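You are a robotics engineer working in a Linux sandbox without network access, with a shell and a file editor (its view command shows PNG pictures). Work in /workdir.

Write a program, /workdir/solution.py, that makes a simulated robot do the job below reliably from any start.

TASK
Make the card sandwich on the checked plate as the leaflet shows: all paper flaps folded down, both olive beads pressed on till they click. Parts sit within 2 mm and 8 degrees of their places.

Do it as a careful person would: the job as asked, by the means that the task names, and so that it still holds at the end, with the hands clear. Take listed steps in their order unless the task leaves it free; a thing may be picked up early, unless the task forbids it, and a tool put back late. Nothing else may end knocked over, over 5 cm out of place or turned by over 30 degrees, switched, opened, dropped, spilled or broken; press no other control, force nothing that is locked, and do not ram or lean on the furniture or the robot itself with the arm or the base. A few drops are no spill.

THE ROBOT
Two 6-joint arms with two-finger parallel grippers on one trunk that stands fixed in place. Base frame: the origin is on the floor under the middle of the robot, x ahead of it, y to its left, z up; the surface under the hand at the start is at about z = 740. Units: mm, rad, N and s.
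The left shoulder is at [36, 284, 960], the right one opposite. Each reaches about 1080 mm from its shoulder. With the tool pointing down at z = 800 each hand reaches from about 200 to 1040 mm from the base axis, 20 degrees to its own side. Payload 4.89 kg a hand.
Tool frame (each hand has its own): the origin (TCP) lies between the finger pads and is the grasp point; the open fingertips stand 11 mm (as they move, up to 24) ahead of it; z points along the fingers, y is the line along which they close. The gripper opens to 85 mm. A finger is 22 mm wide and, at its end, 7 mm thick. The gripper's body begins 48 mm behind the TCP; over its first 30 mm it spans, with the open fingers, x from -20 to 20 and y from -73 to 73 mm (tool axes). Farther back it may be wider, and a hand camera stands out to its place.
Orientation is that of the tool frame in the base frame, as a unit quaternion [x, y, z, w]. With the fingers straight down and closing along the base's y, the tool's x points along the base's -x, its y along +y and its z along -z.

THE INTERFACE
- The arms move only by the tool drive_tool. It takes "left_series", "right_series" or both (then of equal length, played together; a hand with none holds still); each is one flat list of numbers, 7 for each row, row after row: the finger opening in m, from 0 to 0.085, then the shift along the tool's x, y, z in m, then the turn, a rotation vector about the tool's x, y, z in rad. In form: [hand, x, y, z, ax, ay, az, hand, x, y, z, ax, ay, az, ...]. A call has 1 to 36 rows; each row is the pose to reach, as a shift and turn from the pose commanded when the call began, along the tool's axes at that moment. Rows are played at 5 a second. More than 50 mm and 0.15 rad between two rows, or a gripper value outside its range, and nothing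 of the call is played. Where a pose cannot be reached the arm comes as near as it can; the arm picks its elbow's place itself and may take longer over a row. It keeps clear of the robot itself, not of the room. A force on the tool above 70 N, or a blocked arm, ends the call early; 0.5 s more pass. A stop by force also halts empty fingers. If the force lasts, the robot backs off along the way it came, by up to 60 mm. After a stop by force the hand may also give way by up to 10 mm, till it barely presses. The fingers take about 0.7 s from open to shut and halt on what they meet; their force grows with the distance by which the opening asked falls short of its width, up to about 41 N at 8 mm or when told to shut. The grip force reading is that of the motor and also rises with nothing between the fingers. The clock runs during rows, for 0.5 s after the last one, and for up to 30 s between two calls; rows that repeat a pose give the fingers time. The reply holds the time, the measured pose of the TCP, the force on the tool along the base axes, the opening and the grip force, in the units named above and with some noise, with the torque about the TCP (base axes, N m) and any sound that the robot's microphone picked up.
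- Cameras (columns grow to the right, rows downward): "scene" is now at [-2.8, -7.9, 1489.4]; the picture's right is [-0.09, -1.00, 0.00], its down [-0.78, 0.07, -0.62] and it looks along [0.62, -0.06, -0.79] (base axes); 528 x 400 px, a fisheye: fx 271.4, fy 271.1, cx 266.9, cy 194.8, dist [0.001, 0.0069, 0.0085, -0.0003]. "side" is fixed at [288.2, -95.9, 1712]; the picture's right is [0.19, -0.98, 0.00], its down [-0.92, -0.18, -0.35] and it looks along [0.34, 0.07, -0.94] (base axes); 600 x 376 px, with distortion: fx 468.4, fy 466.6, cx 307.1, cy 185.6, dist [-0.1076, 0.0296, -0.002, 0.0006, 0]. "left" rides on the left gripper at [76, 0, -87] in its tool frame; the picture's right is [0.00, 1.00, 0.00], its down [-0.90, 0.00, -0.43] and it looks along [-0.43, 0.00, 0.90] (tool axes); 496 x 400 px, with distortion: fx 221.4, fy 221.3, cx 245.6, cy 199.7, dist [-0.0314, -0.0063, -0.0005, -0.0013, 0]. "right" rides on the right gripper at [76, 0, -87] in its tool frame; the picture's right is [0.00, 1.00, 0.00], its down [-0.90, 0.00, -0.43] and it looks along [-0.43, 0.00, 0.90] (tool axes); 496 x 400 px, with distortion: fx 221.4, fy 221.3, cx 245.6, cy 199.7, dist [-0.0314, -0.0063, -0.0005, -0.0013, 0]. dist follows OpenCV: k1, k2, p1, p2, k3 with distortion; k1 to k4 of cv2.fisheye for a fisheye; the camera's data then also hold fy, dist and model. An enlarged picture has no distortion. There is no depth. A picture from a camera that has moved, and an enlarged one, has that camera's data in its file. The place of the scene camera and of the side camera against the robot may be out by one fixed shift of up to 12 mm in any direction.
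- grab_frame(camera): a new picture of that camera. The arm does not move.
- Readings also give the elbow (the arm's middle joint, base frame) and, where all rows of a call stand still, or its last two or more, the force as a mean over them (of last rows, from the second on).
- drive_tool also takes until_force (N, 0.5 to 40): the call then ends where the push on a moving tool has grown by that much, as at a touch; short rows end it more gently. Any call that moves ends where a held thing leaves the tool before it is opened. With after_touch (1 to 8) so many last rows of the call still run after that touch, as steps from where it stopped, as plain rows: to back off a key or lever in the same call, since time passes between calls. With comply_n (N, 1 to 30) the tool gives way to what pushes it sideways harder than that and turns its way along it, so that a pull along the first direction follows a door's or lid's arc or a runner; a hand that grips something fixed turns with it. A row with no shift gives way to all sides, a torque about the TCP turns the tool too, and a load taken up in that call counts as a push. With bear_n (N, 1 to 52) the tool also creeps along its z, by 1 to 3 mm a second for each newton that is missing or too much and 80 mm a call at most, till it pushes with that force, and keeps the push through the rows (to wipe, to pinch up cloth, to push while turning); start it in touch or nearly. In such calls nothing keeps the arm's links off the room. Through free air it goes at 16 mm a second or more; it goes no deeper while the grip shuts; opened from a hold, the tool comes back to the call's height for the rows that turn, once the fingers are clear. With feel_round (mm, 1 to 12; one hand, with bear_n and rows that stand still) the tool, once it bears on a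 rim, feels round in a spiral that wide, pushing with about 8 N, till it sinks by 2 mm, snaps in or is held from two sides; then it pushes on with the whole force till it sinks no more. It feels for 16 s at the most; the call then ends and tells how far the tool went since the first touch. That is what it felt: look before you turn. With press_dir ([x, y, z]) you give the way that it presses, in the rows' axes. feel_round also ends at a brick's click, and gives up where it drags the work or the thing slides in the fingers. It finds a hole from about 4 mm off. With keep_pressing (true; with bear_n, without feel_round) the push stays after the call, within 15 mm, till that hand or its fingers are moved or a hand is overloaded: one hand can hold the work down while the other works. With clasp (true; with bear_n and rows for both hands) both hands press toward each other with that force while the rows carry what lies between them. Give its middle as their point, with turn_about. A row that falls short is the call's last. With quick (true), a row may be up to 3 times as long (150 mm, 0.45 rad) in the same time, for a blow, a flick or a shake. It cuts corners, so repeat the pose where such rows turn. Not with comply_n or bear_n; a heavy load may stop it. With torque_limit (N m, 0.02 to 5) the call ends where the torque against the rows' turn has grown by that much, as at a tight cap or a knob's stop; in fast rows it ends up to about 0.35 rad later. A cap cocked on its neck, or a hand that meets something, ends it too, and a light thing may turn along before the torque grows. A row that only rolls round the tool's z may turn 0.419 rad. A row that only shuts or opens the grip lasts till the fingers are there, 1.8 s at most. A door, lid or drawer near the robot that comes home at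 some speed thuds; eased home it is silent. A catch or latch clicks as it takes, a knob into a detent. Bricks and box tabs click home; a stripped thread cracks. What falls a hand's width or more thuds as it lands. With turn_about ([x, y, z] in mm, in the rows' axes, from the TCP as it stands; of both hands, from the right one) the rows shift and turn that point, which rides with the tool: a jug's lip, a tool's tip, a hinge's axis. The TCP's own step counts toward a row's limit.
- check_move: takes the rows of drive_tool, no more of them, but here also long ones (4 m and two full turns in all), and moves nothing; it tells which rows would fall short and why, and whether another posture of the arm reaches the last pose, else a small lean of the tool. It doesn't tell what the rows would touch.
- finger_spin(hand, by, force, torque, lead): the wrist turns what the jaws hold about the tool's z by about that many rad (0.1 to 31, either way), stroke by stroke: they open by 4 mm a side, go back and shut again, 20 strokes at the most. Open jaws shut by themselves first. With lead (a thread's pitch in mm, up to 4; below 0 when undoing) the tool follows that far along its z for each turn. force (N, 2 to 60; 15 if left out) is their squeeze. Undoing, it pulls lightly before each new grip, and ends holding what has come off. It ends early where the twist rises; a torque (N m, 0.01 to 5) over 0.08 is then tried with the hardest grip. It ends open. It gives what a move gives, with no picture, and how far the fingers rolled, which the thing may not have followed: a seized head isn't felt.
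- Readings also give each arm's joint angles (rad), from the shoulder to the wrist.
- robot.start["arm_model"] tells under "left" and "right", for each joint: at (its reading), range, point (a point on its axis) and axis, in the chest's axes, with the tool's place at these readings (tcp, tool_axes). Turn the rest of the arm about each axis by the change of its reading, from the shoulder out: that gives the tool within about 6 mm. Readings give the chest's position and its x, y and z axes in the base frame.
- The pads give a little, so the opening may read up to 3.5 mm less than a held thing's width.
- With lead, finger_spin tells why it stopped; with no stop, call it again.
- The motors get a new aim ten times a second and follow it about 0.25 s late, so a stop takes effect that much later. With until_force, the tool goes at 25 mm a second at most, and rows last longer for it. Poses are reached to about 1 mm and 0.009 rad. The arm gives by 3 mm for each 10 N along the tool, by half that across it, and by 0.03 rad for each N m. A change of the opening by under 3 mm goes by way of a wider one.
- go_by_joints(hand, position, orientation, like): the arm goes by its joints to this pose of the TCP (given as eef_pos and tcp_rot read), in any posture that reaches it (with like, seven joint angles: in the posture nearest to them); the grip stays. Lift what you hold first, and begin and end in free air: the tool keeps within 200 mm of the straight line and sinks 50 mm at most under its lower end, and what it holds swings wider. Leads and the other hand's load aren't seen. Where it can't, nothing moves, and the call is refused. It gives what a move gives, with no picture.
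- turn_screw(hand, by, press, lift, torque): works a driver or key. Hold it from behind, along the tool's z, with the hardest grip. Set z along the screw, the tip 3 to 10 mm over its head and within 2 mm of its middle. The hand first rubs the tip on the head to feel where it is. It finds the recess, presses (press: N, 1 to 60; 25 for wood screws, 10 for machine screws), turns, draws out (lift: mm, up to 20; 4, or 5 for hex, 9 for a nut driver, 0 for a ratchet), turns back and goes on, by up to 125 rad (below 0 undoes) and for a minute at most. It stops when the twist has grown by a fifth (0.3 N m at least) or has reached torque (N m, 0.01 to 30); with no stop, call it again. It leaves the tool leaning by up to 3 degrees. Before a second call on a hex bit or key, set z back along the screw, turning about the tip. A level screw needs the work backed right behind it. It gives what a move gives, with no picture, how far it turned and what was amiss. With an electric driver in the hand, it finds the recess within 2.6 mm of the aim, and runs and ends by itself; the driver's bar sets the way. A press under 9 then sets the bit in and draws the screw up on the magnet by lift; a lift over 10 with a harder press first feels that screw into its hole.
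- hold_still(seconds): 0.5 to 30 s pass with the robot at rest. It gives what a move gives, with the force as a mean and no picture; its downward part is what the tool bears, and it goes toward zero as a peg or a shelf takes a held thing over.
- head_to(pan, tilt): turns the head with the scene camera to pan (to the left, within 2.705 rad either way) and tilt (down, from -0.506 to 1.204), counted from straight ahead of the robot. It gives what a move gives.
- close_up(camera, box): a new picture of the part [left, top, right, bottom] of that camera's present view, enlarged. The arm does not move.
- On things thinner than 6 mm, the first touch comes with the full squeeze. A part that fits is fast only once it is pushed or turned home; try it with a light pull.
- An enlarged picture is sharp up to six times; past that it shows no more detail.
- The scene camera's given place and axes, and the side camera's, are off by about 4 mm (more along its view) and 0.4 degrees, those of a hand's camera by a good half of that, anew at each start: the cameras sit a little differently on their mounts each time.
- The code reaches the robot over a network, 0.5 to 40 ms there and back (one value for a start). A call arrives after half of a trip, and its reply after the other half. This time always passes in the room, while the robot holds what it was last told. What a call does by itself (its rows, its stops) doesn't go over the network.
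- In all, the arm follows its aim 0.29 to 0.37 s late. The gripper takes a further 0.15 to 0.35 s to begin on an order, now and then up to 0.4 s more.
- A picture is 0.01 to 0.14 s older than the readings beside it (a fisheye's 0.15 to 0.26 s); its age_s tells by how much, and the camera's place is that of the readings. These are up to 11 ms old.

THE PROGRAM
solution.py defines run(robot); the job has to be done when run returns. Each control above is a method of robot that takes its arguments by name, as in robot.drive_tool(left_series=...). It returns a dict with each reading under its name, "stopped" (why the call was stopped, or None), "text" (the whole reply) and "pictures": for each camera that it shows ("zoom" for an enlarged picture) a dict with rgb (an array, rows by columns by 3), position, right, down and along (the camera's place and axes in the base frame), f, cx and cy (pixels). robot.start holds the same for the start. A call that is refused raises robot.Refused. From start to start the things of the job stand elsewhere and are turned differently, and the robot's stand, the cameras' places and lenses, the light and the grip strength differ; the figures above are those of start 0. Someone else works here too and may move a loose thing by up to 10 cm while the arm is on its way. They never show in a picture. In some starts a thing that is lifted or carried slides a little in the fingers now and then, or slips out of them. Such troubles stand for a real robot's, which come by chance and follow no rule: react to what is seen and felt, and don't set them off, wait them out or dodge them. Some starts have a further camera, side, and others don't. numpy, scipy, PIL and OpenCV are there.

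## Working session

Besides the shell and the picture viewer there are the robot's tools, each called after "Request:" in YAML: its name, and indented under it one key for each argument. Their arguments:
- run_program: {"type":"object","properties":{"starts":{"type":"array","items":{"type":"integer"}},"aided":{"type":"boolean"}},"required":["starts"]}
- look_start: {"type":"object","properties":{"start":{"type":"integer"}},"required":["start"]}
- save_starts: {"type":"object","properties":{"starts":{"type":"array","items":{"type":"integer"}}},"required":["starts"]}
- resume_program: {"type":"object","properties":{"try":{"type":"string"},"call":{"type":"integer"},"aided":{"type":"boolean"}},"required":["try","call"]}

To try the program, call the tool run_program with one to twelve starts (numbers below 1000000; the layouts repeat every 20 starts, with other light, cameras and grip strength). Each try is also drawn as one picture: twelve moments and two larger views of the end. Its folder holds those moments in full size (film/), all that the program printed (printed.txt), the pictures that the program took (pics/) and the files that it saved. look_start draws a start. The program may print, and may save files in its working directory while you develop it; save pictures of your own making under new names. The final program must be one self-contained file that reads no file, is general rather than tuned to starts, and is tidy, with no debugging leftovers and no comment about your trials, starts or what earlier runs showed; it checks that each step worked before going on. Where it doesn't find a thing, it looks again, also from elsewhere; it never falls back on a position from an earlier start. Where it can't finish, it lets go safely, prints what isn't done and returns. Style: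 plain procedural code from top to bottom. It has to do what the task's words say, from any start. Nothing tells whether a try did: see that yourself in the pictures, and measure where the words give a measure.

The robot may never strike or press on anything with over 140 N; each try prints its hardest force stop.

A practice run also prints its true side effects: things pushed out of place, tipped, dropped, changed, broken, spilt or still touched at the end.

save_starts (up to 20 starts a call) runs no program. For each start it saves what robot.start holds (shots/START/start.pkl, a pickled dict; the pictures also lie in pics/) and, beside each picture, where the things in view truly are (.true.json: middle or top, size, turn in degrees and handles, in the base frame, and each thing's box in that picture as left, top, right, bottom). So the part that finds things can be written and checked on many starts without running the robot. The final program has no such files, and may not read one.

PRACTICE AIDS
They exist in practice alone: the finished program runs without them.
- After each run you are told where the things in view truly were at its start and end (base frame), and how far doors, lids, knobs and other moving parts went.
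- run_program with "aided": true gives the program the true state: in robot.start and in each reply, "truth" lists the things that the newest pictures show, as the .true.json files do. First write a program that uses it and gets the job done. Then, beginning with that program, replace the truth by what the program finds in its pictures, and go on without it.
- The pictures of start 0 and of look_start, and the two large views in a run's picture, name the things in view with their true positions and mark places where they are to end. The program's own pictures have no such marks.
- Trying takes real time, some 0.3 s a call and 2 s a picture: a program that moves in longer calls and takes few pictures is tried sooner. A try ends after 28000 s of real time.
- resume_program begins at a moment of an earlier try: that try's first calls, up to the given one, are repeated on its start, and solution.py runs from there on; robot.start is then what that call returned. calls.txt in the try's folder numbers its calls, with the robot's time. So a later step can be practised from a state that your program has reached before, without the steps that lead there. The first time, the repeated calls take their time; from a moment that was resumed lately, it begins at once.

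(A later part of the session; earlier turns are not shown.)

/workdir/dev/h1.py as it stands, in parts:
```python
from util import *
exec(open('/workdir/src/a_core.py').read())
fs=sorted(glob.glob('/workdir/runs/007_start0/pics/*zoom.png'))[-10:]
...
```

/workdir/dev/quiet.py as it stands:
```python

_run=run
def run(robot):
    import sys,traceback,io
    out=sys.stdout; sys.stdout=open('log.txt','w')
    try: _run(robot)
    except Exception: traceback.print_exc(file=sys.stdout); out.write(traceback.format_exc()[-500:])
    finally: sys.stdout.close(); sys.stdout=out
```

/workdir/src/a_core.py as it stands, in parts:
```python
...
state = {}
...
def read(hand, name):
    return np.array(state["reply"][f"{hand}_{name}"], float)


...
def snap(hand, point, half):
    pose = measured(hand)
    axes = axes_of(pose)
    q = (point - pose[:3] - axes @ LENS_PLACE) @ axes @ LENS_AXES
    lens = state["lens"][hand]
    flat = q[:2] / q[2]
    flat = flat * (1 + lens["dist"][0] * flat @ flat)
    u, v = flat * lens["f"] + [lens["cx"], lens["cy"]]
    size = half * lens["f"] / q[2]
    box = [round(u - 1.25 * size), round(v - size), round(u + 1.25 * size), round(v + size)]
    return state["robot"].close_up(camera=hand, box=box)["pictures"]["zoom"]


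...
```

Request:
run_program:
  starts: [5,9,16,19,6,14]
  aided: true

```text
start 5: the program ran to its end; ended at 28 s after 22 calls; force stops 0; side effects: none; picture: runs/010_start5/film.png
truly, at the start (base frame, mm): pale bread tile middle [657.0, 65.0, 767.0], turned -90.0 degrees; punched lettuce card middle [833.0, -315.0, 766.0], turned -86.0 degrees; punched ham card middle [833.0, 145.0, 766.0], turned -96.0 degrees; punched cheese card middle [833.0, -210.0, 766.0], turned -82.0 degrees; punched onion card middle [745.0, -315.0, 766.0], turned -93.0 degrees; dark bread tile middle [657.0, -235.0, 767.0], turned -90.0 degrees; punched bacon card middle [745.0, 40.0, 766.0], turned -86.0 degrees; punched tomato card middle [833.0, 40.0, 766.0], turned -96.0 degrees; punched egg card middle [745.0, 145.0, 766.0], turned -82.0 degrees; seeded bread tile middle [745.0, -210.0, 767.0], turned -90.0 degrees; olive bead middle [568.0, -9.0, 750.0], turned -76.0 degrees; olive bead middle [575.0, -186.0, 748.0], turned -13.0 degrees; pale bread tile near flap middle [624.0, 65.0, 775.0], turned to 60.0 degrees (shut 180.0, open 0.0); pale bread tile left flap middle [657.0, 96.0, 775.0], turned to 70.0 degrees (shut 180.0, open 0.0); pale bread tile right flap middle [657.0, 35.0, 775.0], turned to 67.0 degrees (shut 180.0, open 0.0); pale bread tile far flap middle [689.0, 65.0, 775.0], turned to 64.0 degrees (shut 180.0, open 0.0)
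truly, at the end (base frame, mm): pale bread tile middle [657.0, 65.0, 767.0], turned -90.0 degrees; punched lettuce card middle [833.0, -315.0, 766.0], turned -86.0 degrees; punched ham card middle [833.0, 145.0, 766.0], turned -96.0 degrees; punched cheese card middle [833.0, -210.0, 766.0], turned -82.0 degrees; punched onion card middle [745.0, -315.0, 766.0], turned -93.0 degrees; dark bread tile middle [657.0, -235.0, 767.0], turned -90.0 degrees; punched bacon card middle [745.0, 40.0, 766.0], turned -86.0 degrees; punched tomato card middle [833.0, 40.0, 766.0], turned -96.0 degrees; punched egg card middle [745.0, 145.0, 766.0], turned -82.0 degrees; seeded bread tile middle [745.0, -210.0, 767.0], turned -90.0 degrees; olive bead middle [568.0, -9.0, 750.0], turned -76.0 degrees; olive bead middle [575.0, -186.0, 748.0], turned -13.0 degrees; dark bread tile near flap middle [624.0, -235.0, 775.0], turned to 60.0 degrees (shut 180.0, open 0.0); pale bread tile left flap middle [657.0, 96.0, 775.0], turned to 70.0 degrees (shut 180.0, open 0.0); dark bread tile right flap middle [657.0, -265.0, 775.0], turned to 67.0 degrees (shut 180.0, open 0.0); pale bread tile far flap middle [689.0, 65.0, 775.0], turned to 64.0 degrees (shut 180.0, open 0.0)
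truly, parts that move: pale bread tile near flap turns from 180 (shut) to 0 (open) degrees: 60 at the start, 60 to 60 on the way, 60 at the end; pale bread tile left flap turns from 180 (shut) to 0 (open) degrees: 70 at the start, 70 to 70 on the way, 70 at the end; pale bread tile right flap turns from 180 (shut) to 0 (open) degrees: 67 at the start, 67 to 67 on the way, 67 at the end; pale bread tile far flap turns from 180 (shut) to 0 (open) degrees: 64 at the start, 64 to 64 on the way, 64 at the end; dark bread tile right flap turns from 180 (shut) to 0 (open) degrees: 67 at the start, 67 to 67 on the way, 67 at the end; dark bread tile near flap turns from 180 (shut) to 0 (open) degrees: 60 at the start, 60 to 60 on the way, 60 at the end; dark bread tile far flap turns from 180 (shut) to 0 (open) degrees: 64 at the start, 64 to 64 on the way, 64 at the end; dark bread tile left flap turns from 180 (shut) to 0 (open) degrees: 70 at the start, 70 to 70 on the way, 70 at the end
era(snap(hand, point, half), state["fix"][hand])
                  ~~~~^^^^^^^^^^^^^^^^^^^
  File "solution.py", line 141, in snap
    return state["robot"].close_up(camera=hand, box=box)["pictures"]["zoom"]
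           ~~~~~~~~~~~~~~~~~~~~~~~^^^^^^^^^^^^^^^^^^^^^^
           ~~~~~~~~~~~~^^
Refused: -3 is not a number from 0 to 400

start 9: the program ran to its end; ended at 28 s after 22 calls; force stops 0; side effects: none; picture: runs/010_start9/film.png
truly, at the start (base frame, mm): pale bread tile middle [557.0, 65.0, 767.0], turned -90.0 degrees; punched lettuce card middle [733.0, -315.0, 766.0], turned -86.0 degrees; punched ham card middle [733.0, 145.0, 766.0], turned -96.0 degrees; punched cheese card middle [733.0, -210.0, 766.0], turned -82.0 degrees; punched onion card middle [645.0, -315.0, 766.0], turned -93.0 degrees; dark bread tile middle [557.0, -235.0, 767.0], turned -90.0 degrees; punched bacon card middle [645.0, 40.0, 766.0], turned -86.0 degrees; punched tomato card middle [733.0, 40.0, 766.0], turned -96.0 degrees; punched egg card middle [645.0, 145.0, 766.0], turned -82.0 degrees; seeded bread tile middle [645.0, -210.0, 767.0], turned -90.0 degrees; olive bead middle [789.0, -254.0, 750.0], turned 92.0 degrees; olive bead middle [810.0, -50.0, 749.0], turned 108.0 degrees; dark bread tile right flap middle [557.0, -266.0, 775.0], turned to 67.0 degrees (shut 180.0, open 0.0); pale bread tile left flap middle [557.0, 95.0, 775.0], turned to 70.0 degrees (shut 180.0, open 0.0); pale bread tile far flap middle [589.0, 65.0, 775.0], turned to 64.0 degrees (shut 180.0, open 0.0); dark bread tile near flap middle [524.0, -235.0, 775.0], turned to 60.0 degrees (shut 180.0, open 0.0)
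truly, at the end (base frame, mm): pale bread tile middle [557.0, 65.0, 767.0], turned -90.0 degrees; punched lettuce card middle [733.0, -315.0, 766.0], turned -86.0 degrees; punched ham card middle [733.0, 145.0, 766.0], turned -96.0 degrees; punched cheese card middle [733.0, -210.0, 766.0], turned -82.0 degrees; punched onion card middle [645.0, -315.0, 766.0], turned -93.0 degrees; dark bread tile middle [557.0, -235.0, 767.0], turned -90.0 degrees; punched bacon card middle [645.0, 40.0, 766.0], turned -86.0 degrees; punched tomato card middle [733.0, 40.0, 766.0], turned -96.0 degrees; punched egg card middle [645.0, 145.0, 766.0], turned -82.0 degrees; seeded bread tile middle [645.0, -210.0, 767.0], turned -90.0 degrees; olive bead middle [789.0, -254.0, 750.0], turned 92.0 degrees; olive bead middle [810.0, -50.0, 749.0], turned 108.0 degrees; dark bread tile right flap middle [557.0, -266.0, 775.0], turned to 67.0 degrees (shut 180.0, open 0.0); dark bread tile near flap middle [524.0, -235.0, 775.0], turned to 60.0 degrees (shut 180.0, open 0.0); dark bread tile far flap middle [589.0, -235.0, 775.0], turned to 64.0 degrees (shut 180.0, open 0.0); dark bread tile left flap middle [557.0, -205.0, 775.0], turned to 70.0 degrees (shut 180.0, open 0.0)
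truly, parts that move: dark bread tile right flap turns from 180 (shut) to 0 (open) degrees: 67 at the start, 67 to 67 on the way, 67 at the end; pale bread tile left flap turns from 180 (shut) to 0 (open) degrees: 70 at the start, 70 to 70 on the way, 70 at the end; pale bread tile far flap turns from 180 (shut) to 0 (open) degrees: 64 at the start, 64 to 64 on the way, 64 at the end; dark bread tile near flap turns from 180 (shut) to 0 (open) degrees: 60 at the start, 60 to 60 on the way, 60 at the end; dark bread tile far flap turns from 180 (shut) to 0 (open) degrees: 64 at the start, 64 to 64 on the way, 64 at the end; dark bread tile left flap turns from 180 (shut) to 0 (open) degrees: 70 at the start, 70 to 70 on the way, 70 at the end; pale bread tile right flap turns from 180 (shut) to 0 (open) degrees: 67 at the start, 67 to 67 on the way, 67 at the end; pale bread tile near flap turns from 180 (shut) to 0 (open) degrees: 60 at the start, 60 to 60 on the way, 60 at the end
era(snap(hand, point, half), state["fix"][hand])
                  ~~~~^^^^^^^^^^^^^^^^^^^
  File "solution.py", line 141, in snap
    return state["robot"].close_up(camera=hand, box=box)["pictures"]["zoom"]
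           ~~~~~~~~~~~~~~~~~~~~~~~^^^^^^^^^^^^^^^^^^^^^^
           ~~~~~~~~~~~~^^
Refused: -5 is not a number from 0 to 400

start 16: the program ran to its end; ended at 28 s after 22 calls; force stops 0; side effects: none; picture: runs/010_start16/film.png
truly, at the start (base frame, mm): pale bread tile middle [657.0, 115.0, 767.0], turned -90.0 degrees; punched lettuce card middle [833.0, -265.0, 766.0], turned -86.0 degrees; punched ham card middle [833.0, 195.0, 766.0], turned -96.0 degrees; punched cheese card middle [833.0, -160.0, 766.0], turned -82.0 degrees; punched onion card middle [745.0, -265.0, 766.0], turned -93.0 degrees; dark bread tile middle [657.0, -185.0, 767.0], turned -90.0 degrees; punched bacon card middle [745.0, 90.0, 766.0], turned -86.0 degrees; punched tomato card middle [833.0, 90.0, 766.0], turned -96.0 degrees; punched egg card middle [745.0, 195.0, 766.0], turned -82.0 degrees; seeded bread tile middle [745.0, -160.0, 767.0], turned -90.0 degrees; olive bead middle [643.0, 227.0, 762.0], turned -179.0 degrees; olive bead middle [649.0, -334.0, 748.0], turned -163.0 degrees; dark bread tile right flap middle [657.0, -216.0, 775.0], turned to 67.0 degrees (shut 180.0, open 0.0); dark bread tile near flap middle [624.0, -185.0, 775.0], turned to 60.0 degrees (shut 180.0, open 0.0); dark bread tile far flap middle [689.0, -185.0, 775.0], turned to 64.0 degrees (shut 180.0, open 0.0); pale bread tile near flap middle [624.0, 115.0, 775.0], turned to 60.0 degrees (shut 180.0, open 0.0)
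truly, at the end (base frame, mm): pale bread tile middle [657.0, 115.0, 767.0], turned -90.0 degrees; punched lettuce card middle [833.0, -265.0, 766.0], turned -86.0 degrees; punched ham card middle [833.0, 195.0, 766.0], turned -96.0 degrees; punched cheese card middle [833.0, -160.0, 766.0], turned -82.0 degrees; punched onion card middle [745.0, -265.0, 766.0], turned -93.0 degrees; dark bread tile middle [657.0, -185.0, 767.0], turned -90.0 degrees; punched bacon card middle [745.0, 90.0, 766.0], turned -86.0 degrees; punched tomato card middle [833.0, 90.0, 766.0], turned -96.0 degrees; punched egg card middle [745.0, 195.0, 766.0], turned -82.0 degrees; seeded bread tile middle [745.0, -160.0, 767.0], turned -90.0 degrees; olive bead middle [643.0, 227.0, 762.0], turned -179.0 degrees; olive bead middle [649.0, -334.0, 748.0], turned -163.0 degrees; pale bread tile left flap middle [657.0, 145.0, 775.0], turned to 70.0 degrees (shut 180.0, open 0.0); pale bread tile far flap middle [689.0, 115.0, 775.0], turned to 64.0 degrees (shut 180.0, open 0.0); pale bread tile near flap middle [624.0, 115.0, 775.0], turned to 60.0 degrees (shut 180.0, open 0.0); pale bread tile right flap middle [657.0, 84.0, 775.0], turned to 67.0 degrees (shut 180.0, open 0.0)
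truly, parts that move: dark bread tile right flap turns from 180 (shut) to 0 (open) degrees: 67 at the start, 67 to 67 on the way, 67 at the end; dark bread tile near flap turns from 180 (shut) to 0 (open) degrees: 60 at the start, 60 to 60 on the way, 60 at the end; dark bread tile far flap turns from 180 (shut) to 0 (open) degrees: 64 at the start, 64 to 64 on the way, 64 at the end; pale bread tile near flap turns from 180 (shut) to 0 (open) degrees: 60 at the start, 60 to 60 on the way, 60 at the end; dark bread tile left flap turns from 180 (shut) to 0 (open) degrees: 70 at the start, 70 to 70 on the way, 70 at the end; pale bread tile right flap turns from 180 (shut) to 0 (open) degrees: 67 at the start, 67 to 67 on the way, 67 at the end; pale bread tile far flap turns from 180 (shut) to 0 (open) degrees: 64 at the start, 64 to 64 on the way, 64 at the end; pale bread tile left flap turns from 180 (shut) to 0 (open) degrees: 70 at the start, 70 to 70 on the way, 70 at the end
era(snap(hand, point, half), state["fix"][hand])
                  ~~~~^^^^^^^^^^^^^^^^^^^
  File "solution.py", line 141, in snap
    return state["robot"].close_up(camera=hand, box=box)["pictures"]["zoom"]
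           ~~~~~~~~~~~~~~~~~~~~~~~^^^^^^^^^^^^^^^^^^^^^^
           ~~~~~~~~~~~~^^
Refused: -3 is not a number from 0 to 400

start 19: the program ran to its end; ended at 26 s after 22 calls; force stops 0; side effects: none; picture: runs/010_start19/film.png
truly, at the start (base frame, mm): pale bread tile middle [557.0, 165.0, 767.0], turned -90.0 degrees; punched lettuce card middle [733.0, -215.0, 766.0], turned -86.0 degrees; punched ham card middle [733.0, 245.0, 766.0], turned -96.0 degrees; punched cheese card middle [733.0, -110.0, 766.0], turned -82.0 degrees; punched onion card middle [645.0, -215.0, 766.0], turned -93.0 degrees; dark bread tile middle [557.0, -135.0, 767.0], turned -90.0 degrees; punched bacon card middle [645.0, 140.0, 766.0], turned -86.0 degrees; punched tomato card middle [733.0, 140.0, 766.0], turned -96.0 degrees; punched egg card middle [645.0, 245.0, 766.0], turned -82.0 degrees; seeded bread tile middle [645.0, -110.0, 767.0], turned -90.0 degrees; olive bead middle [461.0, 73.0, 748.0], turned 63.0 degrees; olive bead middle [768.0, -305.0, 750.0], turned -103.0 degrees; dark bread tile right flap middle [557.0, -166.0, 775.0], turned to 67.0 degrees (shut 180.0, open 0.0); dark bread tile far flap middle [590.0, -135.0, 775.0], turned to 64.0 degrees (shut 180.0, open 0.0); blue napkin middle [644.0, -457.0, 764.0], its own corners [[699.0, -401.0, 779.0], [635.0, -411.0, 753.0], [592.0, -560.0, 773.0], [722.0, -485.0, 754.0]], 25% lying open; dark bread tile near flap middle [524.0, -135.0, 775.0], turned to 60.0 degrees (shut 180.0, open 0.0)
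truly, at the end (base frame, mm): pale bread tile middle [557.0, 165.0, 767.0], turned -90.0 degrees; punched lettuce card middle [733.0, -215.0, 766.0], turned -86.0 degrees; punched ham card middle [733.0, 245.0, 766.0], turned -96.0 degrees; punched cheese card middle [733.0, -110.0, 766.0], turned -82.0 degrees; punched onion card middle [645.0, -215.0, 766.0], turned -93.0 degrees; dark bread tile middle [557.0, -135.0, 767.0], turned -90.0 degrees; punched bacon card middle [645.0, 140.0, 766.0], turned -86.0 degrees; punched tomato card middle [733.0, 140.0, 766.0], turned -96.0 degrees; punched egg card middle [645.0, 245.0, 766.0], turned -82.0 degrees; seeded bread tile middle [645.0, -110.0, 767.0], turned -90.0 degrees; olive bead middle [461.0, 73.0, 748.0], turned 63.0 degrees; olive bead middle [768.0, -305.0, 750.0], turned -103.0 degrees; blue napkin middle [644.0, -457.0, 764.0], its own corners [[699.0, -401.0, 779.0], [635.0, -411.0, 753.0], [592.0, -560.0, 773.0], [722.0, -485.0, 754.0]], 25% lying open; pale bread tile left flap middle [557.0, 196.0, 775.0], turned to 70.0 degrees (shut 180.0, open 0.0); pale bread tile far flap middle [589.0, 165.0, 775.0], turned to 64.0 degrees (shut 180.0, open 0.0); pale bread tile near flap middle [524.0, 165.0, 775.0], turned to 60.0 degrees (shut 180.0, open 0.0)
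truly, parts that move: dark bread tile right flap turns from 180 (shut) to 0 (open) degrees: 67 at the start, 67 to 67 on the way, 67 at the end; dark bread tile far flap turns from 180 (shut) to 0 (open) degrees: 64 at the start, 64 to 64 on the way, 64 at the end; dark bread tile near flap turns from 180 (shut) to 0 (open) degrees: 60 at the start, 60 to 60 on the way, 60 at the end; pale bread tile left flap turns from 180 (shut) to 0 (open) degrees: 70 at the start, 70 to 70 on the way, 70 at the end; pale bread tile near flap turns from 180 (shut) to 0 (open) degrees: 60 at the start, 60 to 60 on the way, 60 at the end; pale bread tile right flap turns from 180 (shut) to 0 (open) degrees: 67 at the start, 67 to 67 on the way, 67 at the end; dark bread tile left flap turns from 180 (shut) to 0 (open) degrees: 70 at the start, 70 to 70 on the way, 70 at the end; pale bread tile far flap turns from 180 (shut) to 0 (open) degrees: 64 at the start, 64 to 64 on the way, 64 at the end
era(snap(hand, point, half), state["fix"][hand])
                  ~~~~^^^^^^^^^^^^^^^^^^^
  File "solution.py", line 141, in snap
    return state["robot"].close_up(camera=hand, box=box)["pictures"]["zoom"]
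           ~~~~~~~~~~~~~~~~~~~~~~~^^^^^^^^^^^^^^^^^^^^^^
           ~~~~~~~~~~~~^^
Refused: -5 is not a number from 0 to 400

start 6: the program ran to its end; ended at 28 s after 22 calls; force stops 0; side effects: none; picture: runs/010_start6/film.png
truly, at the start (base frame, mm): pale bread tile middle [657.0, 115.0, 767.0], turned -90.0 degrees; punched lettuce card middle [833.0, -265.0, 766.0], turned -86.0 degrees; punched ham card middle [833.0, 195.0, 766.0], turned -96.0 degrees; punched cheese card middle [833.0, -160.0, 766.0], turned -82.0 degrees; punched onion card middle [745.0, -265.0, 766.0], turned -93.0 degrees; dark bread tile middle [657.0, -185.0, 767.0], turned -90.0 degrees; punched bacon card middle [745.0, 90.0, 766.0], turned -86.0 degrees; punched tomato card middle [833.0, 90.0, 766.0], turned -96.0 degrees; punched egg card middle [745.0, 195.0, 766.0], turned -82.0 degrees; seeded bread tile middle [745.0, -160.0, 767.0], turned -90.0 degrees; olive bead middle [573.0, -148.0, 750.0], turned -47.0 degrees; olive bead middle [659.0, 193.0, 762.0], turned 49.0 degrees; dark bread tile near flap middle [624.0, -185.0, 775.0], turned to 60.0 degrees (shut 180.0, open 0.0); dark bread tile right flap middle [657.0, -216.0, 775.0], turned to 67.0 degrees (shut 180.0, open 0.0); pale bread tile left flap middle [657.0, 145.0, 775.0], turned to 70.0 degrees (shut 180.0, open 0.0); pale bread tile near flap middle [624.0, 115.0, 775.0], turned to 60.0 degrees (shut 180.0, open 0.0)
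truly, at the end (base frame, mm): pale bread tile middle [657.0, 115.0, 767.0], turned -90.0 degrees; punched lettuce card middle [833.0, -265.0, 766.0], turned -86.0 degrees; punched ham card middle [833.0, 195.0, 766.0], turned -96.0 degrees; punched cheese card middle [833.0, -160.0, 766.0], turned -82.0 degrees; punched onion card middle [745.0, -265.0, 766.0], turned -93.0 degrees; dark bread tile middle [657.0, -185.0, 767.0], turned -90.0 degrees; punched bacon card middle [745.0, 90.0, 766.0], turned -86.0 degrees; punched tomato card middle [833.0, 90.0, 766.0], turned -96.0 degrees; punched egg card middle [745.0, 195.0, 766.0], turned -82.0 degrees; seeded bread tile middle [745.0, -160.0, 767.0], turned -90.0 degrees; olive bead middle [573.0, -148.0, 750.0], turned -47.0 degrees; olive bead middle [659.0, 193.0, 762.0], turned 49.0 degrees; pale bread tile left flap middle [657.0, 145.0, 775.0], turned to 70.0 degrees (shut 180.0, open 0.0); pale bread tile far flap middle [689.0, 115.0, 775.0], turned to 64.0 degrees (shut 180.0, open 0.0); pale bread tile near flap middle [624.0, 115.0, 775.0], turned to 60.0 degrees (shut 180.0, open 0.0); pale bread tile right flap middle [657.0, 84.0, 775.0], turned to 67.0 degrees (shut 180.0, open 0.0)
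truly, parts that move: dark bread tile near flap turns from 180 (shut) to 0 (open) degrees: 60 at the start, 60 to 60 on the way, 60 at the end; dark bread tile right flap turns from 180 (shut) to 0 (open) degrees: 67 at the start, 67 to 67 on the way, 67 at the end; pale bread tile left flap turns from 180 (shut) to 0 (open) degrees: 70 at the start, 70 to 70 on the way, 70 at the end; pale bread tile near flap turns from 180 (shut) to 0 (open) degrees: 60 at the start, 60 to 60 on the way, 60 at the end; dark bread tile left flap turns from 180 (shut) to 0 (open) degrees: 70 at the start, 70 to 70 on the way, 70 at the end; dark bread tile far flap turns from 180 (shut) to 0 (open) degrees: 64 at the start, 64 to 64 on the way, 64 at the end; pale bread tile right flap turns from 180 (shut) to 0 (open) degrees: 67 at the start, 67 to 67 on the way, 67 at the end; pale bread tile far flap turns from 180 (shut) to 0 (open) degrees: 64 at the start, 64 to 64 on the way, 64 at the end
era(snap(hand, point, half), state["fix"][hand])
                  ~~~~^^^^^^^^^^^^^^^^^^^
  File "solution.py", line 141, in snap
    return state["robot"].close_up(camera=hand, box=box)["pictures"]["zoom"]
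           ~~~~~~~~~~~~~~~~~~~~~~~^^^^^^^^^^^^^^^^^^^^^^
           ~~~~~~~~~~~~^^
Refused: -4 is not a number from 0 to 400

start 14: the program ran to its end; ended at 28 s after 22 calls; force stops 0; side effects: none; picture: runs/010_start14/film.png
truly, at the start (base frame, mm): pale bread tile middle [557.0, 115.0, 767.0], turned -90.0 degrees; punched lettuce card middle [733.0, -265.0, 766.0], turned -86.0 degrees; punched ham card middle [733.0, 195.0, 766.0], turned -96.0 degrees; punched cheese card middle [733.0, -160.0, 766.0], turned -82.0 degrees; punched onion card middle [645.0, -265.0, 766.0], turned -93.0 degrees; dark bread tile middle [557.0, -185.0, 767.0], turned -90.0 degrees; punched bacon card middle [645.0, 90.0, 766.0], turned -86.0 degrees; punched tomato card middle [733.0, 90.0, 766.0], turned -96.0 degrees; punched egg card middle [645.0, 195.0, 766.0], turned -82.0 degrees; seeded bread tile middle [645.0, -160.0, 767.0], turned -90.0 degrees; olive bead middle [524.0, -77.0, 762.0], turned 53.0 degrees; olive bead middle [544.0, -133.0, 762.0], turned 145.0 degrees; dark bread tile right flap middle [557.0, -216.0, 775.0], turned to 67.0 degrees (shut 180.0, open 0.0); dark bread tile far flap middle [589.0, -185.0, 775.0], turned to 64.0 degrees (shut 180.0, open 0.0); dark bread tile near flap middle [524.0, -185.0, 775.0], turned to 60.0 degrees (shut 180.0, open 0.0); dark bread tile left flap middle [557.0, -155.0, 775.0], turned to 70.0 degrees (shut 180.0, open 0.0)
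truly, at the end (base frame, mm): pale bread tile middle [557.0, 115.0, 767.0], turned -90.0 degrees; punched lettuce card middle [733.0, -265.0, 766.0], turned -86.0 degrees; punched ham card middle [733.0, 195.0, 766.0], turned -96.0 degrees; punched cheese card middle [733.0, -160.0, 766.0], turned -82.0 degrees; punched onion card middle [645.0, -265.0, 766.0], turned -93.0 degrees; dark bread tile middle [557.0, -185.0, 767.0], turned -90.0 degrees; punched bacon card middle [645.0, 90.0, 766.0], turned -86.0 degrees; punched tomato card middle [733.0, 90.0, 766.0], turned -96.0 degrees; punched egg card middle [645.0, 195.0, 766.0], turned -82.0 degrees; seeded bread tile middle [645.0, -160.0, 767.0], turned -90.0 degrees; olive bead middle [524.0, -77.0, 762.0], turned 53.0 degrees; olive bead middle [544.0, -133.0, 762.0], turned 145.0 degrees; blue napkin middle [644.0, -508.0, 764.0], its own corners [[699.0, -451.0, 779.0], [635.0, -461.0, 753.0], [592.0, -610.0, 773.0], [722.0, -535.0, 754.0]], 25% lying open; dark bread tile right flap middle [557.0, -216.0, 775.0], turned to 67.0 degrees (shut 180.0, open 0.0); dark bread tile near flap middle [524.0, -185.0, 775.0], turned to 60.0 degrees (shut 180.0, open 0.0); pale bread tile left flap middle [557.0, 145.0, 775.0], turned to 70.0 degrees (shut 180.0, open 0.0)
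truly, parts that move: dark bread tile right flap turns from 180 (shut) to 0 (open) degrees: 67 at the start, 67 to 67 on the way, 67 at the end; dark bread tile far flap turns from 180 (shut) to 0 (open) degrees: 64 at the start, 64 to 64 on the way, 64 at the end; dark bread tile near flap turns from 180 (shut) to 0 (open) degrees: 60 at the start, 60 to 60 on the way, 60 at the end; dark bread tile left flap turns from 180 (shut) to 0 (open) degrees: 70 at the start, 70 to 70 on the way, 70 at the end; pale bread tile right flap turns from 180 (shut) to 0 (open) degrees: 67 at the start, 67 to 67 on the way, 67 at the end; pale bread tile far flap turns from 180 (shut) to 0 (open) degrees: 64 at the start, 64 to 64 on the way, 64 at the end; pale bread tile near flap turns from 180 (shut) to 0 (open) degrees: 60 at the start, 60 to 60 on the way, 60 at the end; pale bread tile left flap turns from 180 (shut) to 0 (open) degrees: 70 at the start, 70 to 70 on the way, 70 at the end
era(snap(hand, point, half), state["fix"][hand])
                  ~~~~^^^^^^^^^^^^^^^^^^^
  File "solution.py", line 141, in snap
    return state["robot"].close_up(camera=hand, box=box)["pictures"]["zoom"]
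           ~~~~~~~~~~~~~~~~~~~~~~~^^^^^^^^^^^^^^^^^^^^^^
           ~~~~~~~~~~~~^^
Refused: -4 is not a number from 0 to 400
```

```bash
cd /workdir; python3 - <<'E'
s=open('src/a_core.py').read()
s=s.replace('''    box = [round(u - 1.25 * size), round(v - size), round(u + 1.25 * size), round(v + size)]
    return state["robot"].close_up(camera=hand, box=box)''','''    reach, limit = np.array([1.25 * size, size]), np.array(lens["rgb"].shape[1::-1])
    middle = np.clip([u, v], reach, limit - reach)
    box = [round(edge) for edge in (*(middle - reach), *(middle + reach))]
    return state["robot"].close_up(camera=hand, box=box)''')
s=s.replace('size = half * lens["f"] / q[2]','size = np.clip(half * lens["f"] / q[2], 20, 190)')
open('src/a_core.py','w').write(s)
E
cat src/a_core.py dev/t2.py dev/quiet.py > solution.py; rm -rf runs/010*
```

```text
(no output)
```

Request:
run_program:
  starts: [5]
  aided: true

```text
start 5: the program ran to its end; ended at 110 s after 122 calls; force stops 0; side effects: none; picture: runs/011_start5/film.png
truly, at the start (base frame, mm): pale bread tile middle [657.0, 65.0, 767.0], turned -90.0 degrees; punched lettuce card middle [833.0, -315.0, 766.0], turned -86.0 degrees; punched ham card middle [833.0, 145.0, 766.0], turned -96.0 degrees; punched cheese card middle [833.0, -210.0, 766.0], turned -82.0 degrees; punched onion card middle [745.0, -315.0, 766.0], turned -93.0 degrees; dark bread tile middle [657.0, -235.0, 767.0], turned -90.0 degrees; punched bacon card middle [745.0, 40.0, 766.0], turned -86.0 degrees; punched tomato card middle [833.0, 40.0, 766.0], turned -96.0 degrees; punched egg card middle [745.0, 145.0, 766.0], turned -82.0 degrees; seeded bread tile middle [745.0, -210.0, 767.0], turned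 -90.0 degrees; olive bead middle [568.0, -9.0, 750.0], turned -76.0 degrees; olive bead middle [575.0, -186.0, 748.0], turned -13.0 degrees; pale bread tile near flap middle [624.0, 65.0, 775.0], turned to 60.0 degrees (shut 180.0, open 0.0); pale bread tile left flap middle [657.0, 96.0, 775.0], turned to 70.0 degrees (shut 180.0, open 0.0); pale bread tile right flap middle [657.0, 35.0, 775.0], turned to 67.0 degrees (shut 180.0, open 0.0); pale bread tile far flap middle [689.0, 65.0, 775.0], turned to 64.0 degrees (shut 180.0, open 0.0)
truly, at the end (base frame, mm): pale bread tile middle [657.0, 65.0, 767.0], turned -90.0 degrees; punched lettuce card middle [833.0, -315.0, 766.0], turned -86.0 degrees; punched ham card middle [833.0, 145.0, 766.0], turned -96.0 degrees; punched cheese card middle [833.0, -210.0, 766.0], turned -82.0 degrees; punched onion card middle [745.0, -315.0, 766.0], turned -93.0 degrees; dark bread tile middle [657.0, -235.0, 767.0], turned -90.0 degrees; punched bacon card middle [745.0, 40.0, 766.0], turned -86.0 degrees; punched tomato card middle [833.0, 40.0, 766.0], turned -96.0 degrees; punched egg card middle [745.0, 145.0, 766.0], turned -82.0 degrees; seeded bread tile middle [745.0, -210.0, 767.0], turned -90.0 degrees; olive bead middle [568.0, -9.0, 750.0], turned -76.0 degrees; olive bead middle [575.0, -186.0, 748.0], turned -13.0 degrees; dark bread tile near flap middle [624.0, -235.0, 775.0], turned to 60.0 degrees (shut 180.0, open 0.0); dark bread tile right flap middle [657.0, -265.0, 775.0], turned to 67.0 degrees (shut 180.0, open 0.0); dark bread tile left flap middle [657.0, -204.0, 775.0], turned to 70.0 degrees (shut 180.0, open 0.0); dark bread tile far flap middle [690.0, -235.0, 775.0], turned to 64.0 degrees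 (shut 180.0, open 0.0)
truly, parts that move: pale bread tile near flap turns from 180 (shut) to 0 (open) degrees: 60 at the start, 60 to 60 on the way, 60 at the end; pale bread tile left flap turns from 180 (shut) to 0 (open) degrees: 70 at the start, 70 to 70 on the way, 70 at the end; pale bread tile right flap turns from 180 (shut) to 0 (open) degrees: 67 at the start, 67 to 67 on the way, 67 at the end; pale bread tile far flap turns from 180 (shut) to 0 (open) degrees: 64 at the start, 64 to 64 on the way, 64 at the end; dark bread tile right flap turns from 180 (shut) to 0 (open) degrees: 67 at the start, 67 to 67 on the way, 67 at the end; dark bread tile near flap turns from 180 (shut) to 0 (open) degrees: 60 at the start, 60 to 60 on the way, 60 at the end; dark bread tile far flap turns from 180 (shut) to 0 (open) degrees: 64 at the start, 64 to 64 on the way, 64 at the end; dark bread tile left flap turns from 180 (shut) to 0 (open) degrees: 70 at the start, 70 to 70 on the way, 70 at the end
```

Request:
run_program:
  starts: [9,16,19,6,14]
  aided: true

```text
start 9: the program ran to its end; ended at 116 s after 122 calls; force stops 0; side effects: none; picture: runs/012_start9/film.png
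truly, at the start (base frame, mm): pale bread tile middle [557.0, 65.0, 767.0], turned -90.0 degrees; punched lettuce card middle [733.0, -315.0, 766.0], turned -86.0 degrees; punched ham card middle [733.0, 145.0, 766.0], turned -96.0 degrees; punched cheese card middle [733.0, -210.0, 766.0], turned -82.0 degrees; punched onion card middle [645.0, -315.0, 766.0], turned -93.0 degrees; dark bread tile middle [557.0, -235.0, 767.0], turned -90.0 degrees; punched bacon card middle [645.0, 40.0, 766.0], turned -86.0 degrees; punched tomato card middle [733.0, 40.0, 766.0], turned -96.0 degrees; punched egg card middle [645.0, 145.0, 766.0], turned -82.0 degrees; seeded bread tile middle [645.0, -210.0, 767.0], turned -90.0 degrees; olive bead middle [789.0, -254.0, 750.0], turned 92.0 degrees; olive bead middle [810.0, -50.0, 749.0], turned 108.0 degrees; dark bread tile right flap middle [557.0, -266.0, 775.0], turned to 67.0 degrees (shut 180.0, open 0.0); pale bread tile left flap middle [557.0, 95.0, 775.0], turned to 70.0 degrees (shut 180.0, open 0.0); pale bread tile far flap middle [589.0, 65.0, 775.0], turned to 64.0 degrees (shut 180.0, open 0.0); dark bread tile near flap middle [524.0, -235.0, 775.0], turned to 60.0 degrees (shut 180.0, open 0.0)
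truly, at the end (base frame, mm): pale bread tile middle [557.0, 65.0, 767.0], turned -90.0 degrees; punched lettuce card middle [733.0, -315.0, 766.0], turned -86.0 degrees; punched ham card middle [733.0, 145.0, 766.0], turned -96.0 degrees; punched cheese card middle [733.0, -210.0, 766.0], turned -82.0 degrees; punched onion card middle [645.0, -315.0, 766.0], turned -93.0 degrees; dark bread tile middle [557.0, -235.0, 767.0], turned -90.0 degrees; punched bacon card middle [645.0, 40.0, 766.0], turned -86.0 degrees; punched tomato card middle [733.0, 40.0, 766.0], turned -96.0 degrees; punched egg card middle [645.0, 145.0, 766.0], turned -82.0 degrees; seeded bread tile middle [645.0, -210.0, 767.0], turned -90.0 degrees; olive bead middle [789.0, -254.0, 750.0], turned 92.0 degrees; olive bead middle [810.0, -50.0, 749.0], turned 108.0 degrees; dark bread tile right flap middle [557.0, -266.0, 775.0], turned to 67.0 degrees (shut 180.0, open 0.0); dark bread tile near flap middle [524.0, -235.0, 775.0], turned to 60.0 degrees (shut 180.0, open 0.0); dark bread tile far flap middle [589.0, -235.0, 775.0], turned to 64.0 degrees (shut 180.0, open 0.0); dark bread tile left flap middle [557.0, -205.0, 775.0], turned to 70.0 degrees (shut 180.0, open 0.0)
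truly, parts that move: dark bread tile right flap turns from 180 (shut) to 0 (open) degrees: 67 at the start, 67 to 67 on the way, 67 at the end; pale bread tile left flap turns from 180 (shut) to 0 (open) degrees: 70 at the start, 70 to 70 on the way, 70 at the end; pale bread tile far flap turns from 180 (shut) to 0 (open) degrees: 64 at the start, 64 to 64 on the way, 64 at the end; dark bread tile near flap turns from 180 (shut) to 0 (open) degrees: 60 at the start, 60 to 60 on the way, 60 at the end; dark bread tile far flap turns from 180 (shut) to 0 (open) degrees: 64 at the start, 64 to 64 on the way, 64 at the end; dark bread tile left flap turns from 180 (shut) to 0 (open) degrees: 70 at the start, 70 to 70 on the way, 70 at the end; pale bread tile right flap turns from 180 (shut) to 0 (open) degrees: 67 at the start, 67 to 67 on the way, 67 at the end; pale bread tile near flap turns from 180 (shut) to 0 (open) degrees: 60 at the start, 60 to 60 on the way, 60 at the end

start 16: the program ran to its end; ended at 113 s after 122 calls; force stops 0; side effects: none; picture: runs/012_start16/film.png
truly, at the start (base frame, mm): pale bread tile middle [657.0, 115.0, 767.0], turned -90.0 degrees; punched lettuce card middle [833.0, -265.0, 766.0], turned -86.0 degrees; punched ham card middle [833.0, 195.0, 766.0], turned -96.0 degrees; punched cheese card middle [833.0, -160.0, 766.0], turned -82.0 degrees; punched onion card middle [745.0, -265.0, 766.0], turned -93.0 degrees; dark bread tile middle [657.0, -185.0, 767.0], turned -90.0 degrees; punched bacon card middle [745.0, 90.0, 766.0], turned -86.0 degrees; punched tomato card middle [833.0, 90.0, 766.0], turned -96.0 degrees; punched egg card middle [745.0, 195.0, 766.0], turned -82.0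 degrees; seeded bread tile middle [745.0, -160.0, 767.0], turned -90.0 degrees; olive bead middle [643.0, 227.0, 762.0], turned -179.0 degrees; olive bead middle [649.0, -334.0, 748.0], turned -163.0 degrees; dark bread tile right flap middle [657.0, -216.0, 775.0], turned to 67.0 degrees (shut 180.0, open 0.0); dark bread tile near flap middle [624.0, -185.0, 775.0], turned to 60.0 degrees (shut 180.0, open 0.0); dark bread tile far flap middle [689.0, -185.0, 775.0], turned to 64.0 degrees (shut 180.0, open 0.0); pale bread tile near flap middle [624.0, 115.0, 775.0], turned to 60.0 degrees (shut 180.0, open 0.0)
truly, at the end (base frame, mm): pale bread tile middle [657.0, 115.0, 767.0], turned -90.0 degrees; punched lettuce card middle [833.0, -265.0, 766.0], turned -86.0 degrees; punched ham card middle [833.0, 195.0, 766.0], turned -96.0 degrees; punched cheese card middle [833.0, -160.0, 766.0], turned -82.0 degrees; punched onion card middle [745.0, -265.0, 766.0], turned -93.0 degrees; dark bread tile middle [657.0, -185.0, 767.0], turned -90.0 degrees; punched bacon card middle [745.0, 90.0, 766.0], turned -86.0 degrees; punched tomato card middle [833.0, 90.0, 766.0], turned -96.0 degrees; punched egg card middle [745.0, 195.0, 766.0], turned -82.0 degrees; seeded bread tile middle [745.0, -160.0, 767.0], turned -90.0 degrees; olive bead middle [643.0, 227.0, 762.0], turned -179.0 degrees; olive bead middle [649.0, -334.0, 748.0], turned -163.0 degrees; dark bread tile right flap middle [657.0, -216.0, 775.0], turned to 67.0 degrees (shut 180.0, open 0.0); dark bread tile near flap middle [624.0, -185.0, 775.0], turned to 60.0 degrees (shut 180.0, open 0.0); blue napkin middle [744.0, -508.0, 764.0], its own corners [[799.0, -451.0, 779.0], [735.0, -461.0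, 753.0], [692.0, -610.0, 773.0], [822.0, -535.0, 754.0]], 25% lying open; dark bread tile far flap middle [689.0, -185.0, 775.0], turned to 64.0 degrees (shut 180.0, open 0.0)
truly, parts that move: dark bread tile right flap turns from 180 (shut) to 0 (open) degrees: 67 at the start, 67 to 67 on the way, 67 at the end; dark bread tile near flap turns from 180 (shut) to 0 (open) degrees: 60 at the start, 60 to 60 on the way, 60 at the end; dark bread tile far flap turns from 180 (shut) to 0 (open) degrees: 64 at the start, 64 to 64 on the way, 64 at the end; pale bread tile near flap turns from 180 (shut) to 0 (open) degrees: 60 at the start, 60 to 60 on the way, 60 at the end; dark bread tile left flap turns from 180 (shut) to 0 (open) degrees: 70 at the start, 70 to 70 on the way, 70 at the end; pale bread tile right flap turns from 180 (shut) to 0 (open) degrees: 67 at the start, 67 to 67 on the way, 67 at the end; pale bread tile far flap turns from 180 (shut) to 0 (open) degrees: 64 at the start, 64 to 64 on the way, 64 at the end; pale bread tile left flap turns from 180 (shut) to 0 (open) degrees: 70 at the start, 70 to 70 on the way, 70 at the end

start 19: the program ran to its end; ended at 107 s after 122 calls; force stops 0; side effects: none; picture: runs/012_start19/film.png
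truly, at the start (base frame, mm): pale bread tile middle [557.0, 165.0, 767.0], turned -90.0 degrees; punched lettuce card middle [733.0, -215.0, 766.0], turned -86.0 degrees; punched ham card middle [733.0, 245.0, 766.0], turned -96.0 degrees; punched cheese card middle [733.0, -110.0, 766.0], turned -82.0 degrees; punched onion card middle [645.0, -215.0, 766.0], turned -93.0 degrees; dark bread tile middle [557.0, -135.0, 767.0], turned -90.0 degrees; punched bacon card middle [645.0, 140.0, 766.0], turned -86.0 degrees; punched tomato card middle [733.0, 140.0, 766.0], turned -96.0 degrees; punched egg card middle [645.0, 245.0, 766.0], turned -82.0 degrees; seeded bread tile middle [645.0, -110.0, 767.0], turned -90.0 degrees; olive bead middle [461.0, 73.0, 748.0], turned 63.0 degrees; olive bead middle [768.0, -305.0, 750.0], turned -103.0 degrees; dark bread tile right flap middle [557.0, -166.0, 775.0], turned to 67.0 degrees (shut 180.0, open 0.0); dark bread tile far flap middle [590.0, -135.0, 775.0], turned to 64.0 degrees (shut 180.0, open 0.0); blue napkin middle [644.0, -457.0, 764.0], its own corners [[699.0, -401.0, 779.0], [635.0, -411.0, 753.0], [592.0, -560.0, 773.0], [722.0, -485.0, 754.0]], 25% lying open; dark bread tile near flap middle [524.0, -135.0, 775.0], turned to 60.0 degrees (shut 180.0, open 0.0)
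truly, at the end (base frame, mm): pale bread tile middle [557.0, 165.0, 767.0], turned -90.0 degrees; punched lettuce card middle [733.0, -215.0, 766.0], turned -86.0 degrees; punched ham card middle [733.0, 245.0, 766.0], turned -96.0 degrees; punched cheese card middle [733.0, -110.0, 766.0], turned -82.0 degrees; punched onion card middle [645.0, -215.0, 766.0], turned -93.0 degrees; dark bread tile middle [557.0, -135.0, 767.0], turned -90.0 degrees; punched bacon card middle [645.0, 140.0, 766.0], turned -86.0 degrees; punched tomato card middle [733.0, 140.0, 766.0], turned -96.0 degrees; punched egg card middle [645.0, 245.0, 766.0], turned -82.0 degrees; seeded bread tile middle [645.0, -110.0, 767.0], turned -90.0 degrees; olive bead middle [461.0, 73.0, 748.0], turned 63.0 degrees; olive bead middle [768.0, -305.0, 750.0], turned -103.0 degrees; blue napkin middle [644.0, -457.0, 764.0], its own corners [[699.0, -401.0, 779.0], [635.0, -411.0, 753.0], [592.0, -560.0, 773.0], [722.0, -485.0, 754.0]], 25% lying open; pale bread tile left flap middle [557.0, 196.0, 775.0], turned to 70.0 degrees (shut 180.0, open 0.0); pale bread tile near flap middle [524.0, 165.0, 775.0], turned to 60.0 degrees (shut 180.0, open 0.0); dark bread tile right flap middle [557.0, -166.0, 775.0], turned to 67.0 degrees (shut 180.0, open 0.0)
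truly, parts that move: dark bread tile right flap turns from 180 (shut) to 0 (open) degrees: 67 at the start, 67 to 67 on the way, 67 at the end; dark bread tile far flap turns from 180 (shut) to 0 (open) degrees: 64 at the start, 64 to 64 on the way, 64 at the end; dark bread tile near flap turns from 180 (shut) to 0 (open) degrees: 60 at the start, 60 to 60 on the way, 60 at the end; pale bread tile left flap turns from 180 (shut) to 0 (open) degrees: 70 at the start, 70 to 70 on the way, 70 at the end; pale bread tile near flap turns from 180 (shut) to 0 (open) degrees: 60 at the start, 60 to 60 on the way, 60 at the end; pale bread tile right flap turns from 180 (shut) to 0 (open) degrees: 67 at the start, 67 to 67 on the way, 67 at the end; dark bread tile left flap turns from 180 (shut) to 0 (open) degrees: 70 at the start, 70 to 70 on the way, 70 at the end; pale bread tile far flap turns from 180 (shut) to 0 (open) degrees: 64 at the start, 64 to 64 on the way, 64 at the end

start 6: the program ran to its end; ended at 113 s after 122 calls; force stops 0; side effects: none; picture: runs/012_start6/film.png
truly, at the start (base frame, mm): pale bread tile middle [657.0, 115.0, 767.0], turned -90.0 degrees; punched lettuce card middle [833.0, -265.0, 766.0], turned -86.0 degrees; punched ham card middle [833.0, 195.0, 766.0], turned -96.0 degrees; punched cheese card middle [833.0, -160.0, 766.0], turned -82.0 degrees; punched onion card middle [745.0, -265.0, 766.0], turned -93.0 degrees; dark bread tile middle [657.0, -185.0, 767.0], turned -90.0 degrees; punched bacon card middle [745.0, 90.0, 766.0], turned -86.0 degrees; punched tomato card middle [833.0, 90.0, 766.0], turned -96.0 degrees; punched egg card middle [745.0, 195.0, 766.0], turned -82.0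 degrees; seeded bread tile middle [745.0, -160.0, 767.0], turned -90.0 degrees; olive bead middle [573.0, -148.0, 750.0], turned -47.0 degrees; olive bead middle [659.0, 193.0, 762.0], turned 49.0 degrees; dark bread tile near flap middle [624.0, -185.0, 775.0], turned to 60.0 degrees (shut 180.0, open 0.0); dark bread tile right flap middle [657.0, -216.0, 775.0], turned to 67.0 degrees (shut 180.0, open 0.0); pale bread tile left flap middle [657.0, 145.0, 775.0], turned to 70.0 degrees (shut 180.0, open 0.0); pale bread tile near flap middle [624.0, 115.0, 775.0], turned to 60.0 degrees (shut 180.0, open 0.0)
truly, at the end (base frame, mm): pale bread tile middle [657.0, 115.0, 767.0], turned -90.0 degrees; punched lettuce card middle [833.0, -265.0, 766.0], turned -86.0 degrees; punched ham card middle [833.0, 195.0, 766.0], turned -96.0 degrees; punched cheese card middle [833.0, -160.0, 766.0], turned -82.0 degrees; punched onion card middle [745.0, -265.0, 766.0], turned -93.0 degrees; dark bread tile middle [657.0, -185.0, 767.0], turned -90.0 degrees; punched bacon card middle [745.0, 90.0, 766.0], turned -86.0 degrees; punched tomato card middle [833.0, 90.0, 766.0], turned -96.0 degrees; punched egg card middle [745.0, 195.0, 766.0], turned -82.0 degrees; seeded bread tile middle [745.0, -160.0, 767.0], turned -90.0 degrees; olive bead middle [573.0, -148.0, 750.0], turned -47.0 degrees; olive bead middle [659.0, 193.0, 762.0], turned 49.0 degrees; dark bread tile right flap middle [657.0, -216.0, 775.0], turned to 67.0 degrees (shut 180.0, open 0.0); dark bread tile near flap middle [624.0, -185.0, 775.0], turned to 60.0 degrees (shut 180.0, open 0.0); blue napkin middle [744.0, -508.0, 764.0], its own corners [[799.0, -451.0, 779.0], [735.0, -461.0, 753.0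], [692.0, -610.0, 773.0], [822.0, -535.0, 754.0]], 25% lying open; dark bread tile far flap middle [689.0, -185.0, 775.0], turned to 64.0 degrees (shut 180.0, open 0.0)
truly, parts that move: dark bread tile near flap turns from 180 (shut) to 0 (open) degrees: 60 at the start, 60 to 60 on the way, 60 at the end; dark bread tile right flap turns from 180 (shut) to 0 (open) degrees: 67 at the start, 67 to 67 on the way, 67 at the end; pale bread tile left flap turns from 180 (shut) to 0 (open) degrees: 70 at the start, 70 to 70 on the way, 70 at the end; pale bread tile near flap turns from 180 (shut) to 0 (open) degrees: 60 at the start, 60 to 60 on the way, 60 at the end; dark bread tile left flap turns from 180 (shut) to 0 (open) degrees: 70 at the start, 70 to 70 on the way, 70 at the end; dark bread tile far flap turns from 180 (shut) to 0 (open) degrees: 64 at the start, 64 to 64 on the way, 64 at the end; pale bread tile right flap turns from 180 (shut) to 0 (open) degrees: 67 at the start, 67 to 67 on the way, 67 at the end; pale bread tile far flap turns from 180 (shut) to 0 (open) degrees: 64 at the start, 64 to 64 on the way, 64 at the end

start 14: the program ran to its end; ended at 111 s after 122 calls; force stops 0; side effects: none; picture: runs/012_start14/film.png
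truly, at the start (base frame, mm): pale bread tile middle [557.0, 115.0, 767.0], turned -90.0 degrees; punched lettuce card middle [733.0, -265.0, 766.0], turned -86.0 degrees; punched ham card middle [733.0, 195.0, 766.0], turned -96.0 degrees; punched cheese card middle [733.0, -160.0, 766.0], turned -82.0 degrees; punched onion card middle [645.0, -265.0, 766.0], turned -93.0 degrees; dark bread tile middle [557.0, -185.0, 767.0], turned -90.0 degrees; punched bacon card middle [645.0, 90.0, 766.0], turned -86.0 degrees; punched tomato card middle [733.0, 90.0, 766.0], turned -96.0 degrees; punched egg card middle [645.0, 195.0, 766.0], turned -82.0 degrees; seeded bread tile middle [645.0, -160.0, 767.0], turned -90.0 degrees; olive bead middle [524.0, -77.0, 762.0], turned 53.0 degrees; olive bead middle [544.0, -133.0, 762.0], turned 145.0 degrees; dark bread tile right flap middle [557.0, -216.0, 775.0], turned to 67.0 degrees (shut 180.0, open 0.0); dark bread tile far flap middle [589.0, -185.0, 775.0], turned to 64.0 degrees (shut 180.0, open 0.0); dark bread tile near flap middle [524.0, -185.0, 775.0], turned to 60.0 degrees (shut 180.0, open 0.0); dark bread tile left flap middle [557.0, -155.0, 775.0], turned to 70.0 degrees (shut 180.0, open 0.0)
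truly, at the end (base frame, mm): pale bread tile middle [557.0, 115.0, 767.0], turned -90.0 degrees; punched lettuce card middle [733.0, -265.0, 766.0], turned -86.0 degrees; punched ham card middle [733.0, 195.0, 766.0], turned -96.0 degrees; punched cheese card middle [733.0, -160.0, 766.0], turned -82.0 degrees; punched onion card middle [645.0, -265.0, 766.0], turned -93.0 degrees; dark bread tile middle [557.0, -185.0, 767.0], turned -90.0 degrees; punched bacon card middle [645.0, 90.0, 766.0], turned -86.0 degrees; punched tomato card middle [733.0, 90.0, 766.0], turned -96.0 degrees; punched egg card middle [645.0, 195.0, 766.0], turned -82.0 degrees; seeded bread tile middle [645.0, -160.0, 767.0], turned -90.0 degrees; olive bead middle [524.0, -77.0, 762.0], turned 53.0 degrees; olive bead middle [544.0, -133.0, 762.0], turned 145.0 degrees; blue napkin middle [644.0, -508.0, 764.0], its own corners [[699.0, -451.0, 779.0], [635.0, -461.0, 753.0], [592.0, -610.0, 773.0], [722.0, -535.0, 754.0]], 25% lying open; dark bread tile right flap middle [557.0, -216.0, 775.0], turned to 67.0 degrees (shut 180.0, open 0.0); dark bread tile near flap middle [524.0, -185.0, 775.0], turned to 60.0 degrees (shut 180.0, open 0.0); dark bread tile far flap middle [589.0, -185.0, 775.0], turned to 64.0 degrees (shut 180.0, open 0.0)
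truly, parts that move: dark bread tile right flap turns from 180 (shut) to 0 (open) degrees: 67 at the start, 67 to 67 on the way, 67 at the end; dark bread tile far flap turns from 180 (shut) to 0 (open) degrees: 64 at the start, 64 to 64 on the way, 64 at the end; dark bread tile near flap turns from 180 (shut) to 0 (open) degrees: 60 at the start, 60 to 60 on the way, 60 at the end; dark bread tile left flap turns from 180 (shut) to 0 (open) degrees: 70 at the start, 70 to 70 on the way, 70 at the end; pale bread tile right flap turns from 180 (shut) to 0 (open) degrees: 67 at the start, 67 to 67 on the way, 67 at the end; pale bread tile far flap turns from 180 (shut) to 0 (open) degrees: 64 at the start, 64 to 64 on the way, 64 at the end; pale bread tile near flap turns from 180 (shut) to 0 (open) degrees: 60 at the start, 60 to 60 on the way, 60 at the end; pale bread tile left flap turns from 180 (shut) to 0 (open) degrees: 70 at the start, 70 to 70 on the way, 70 at the end
```

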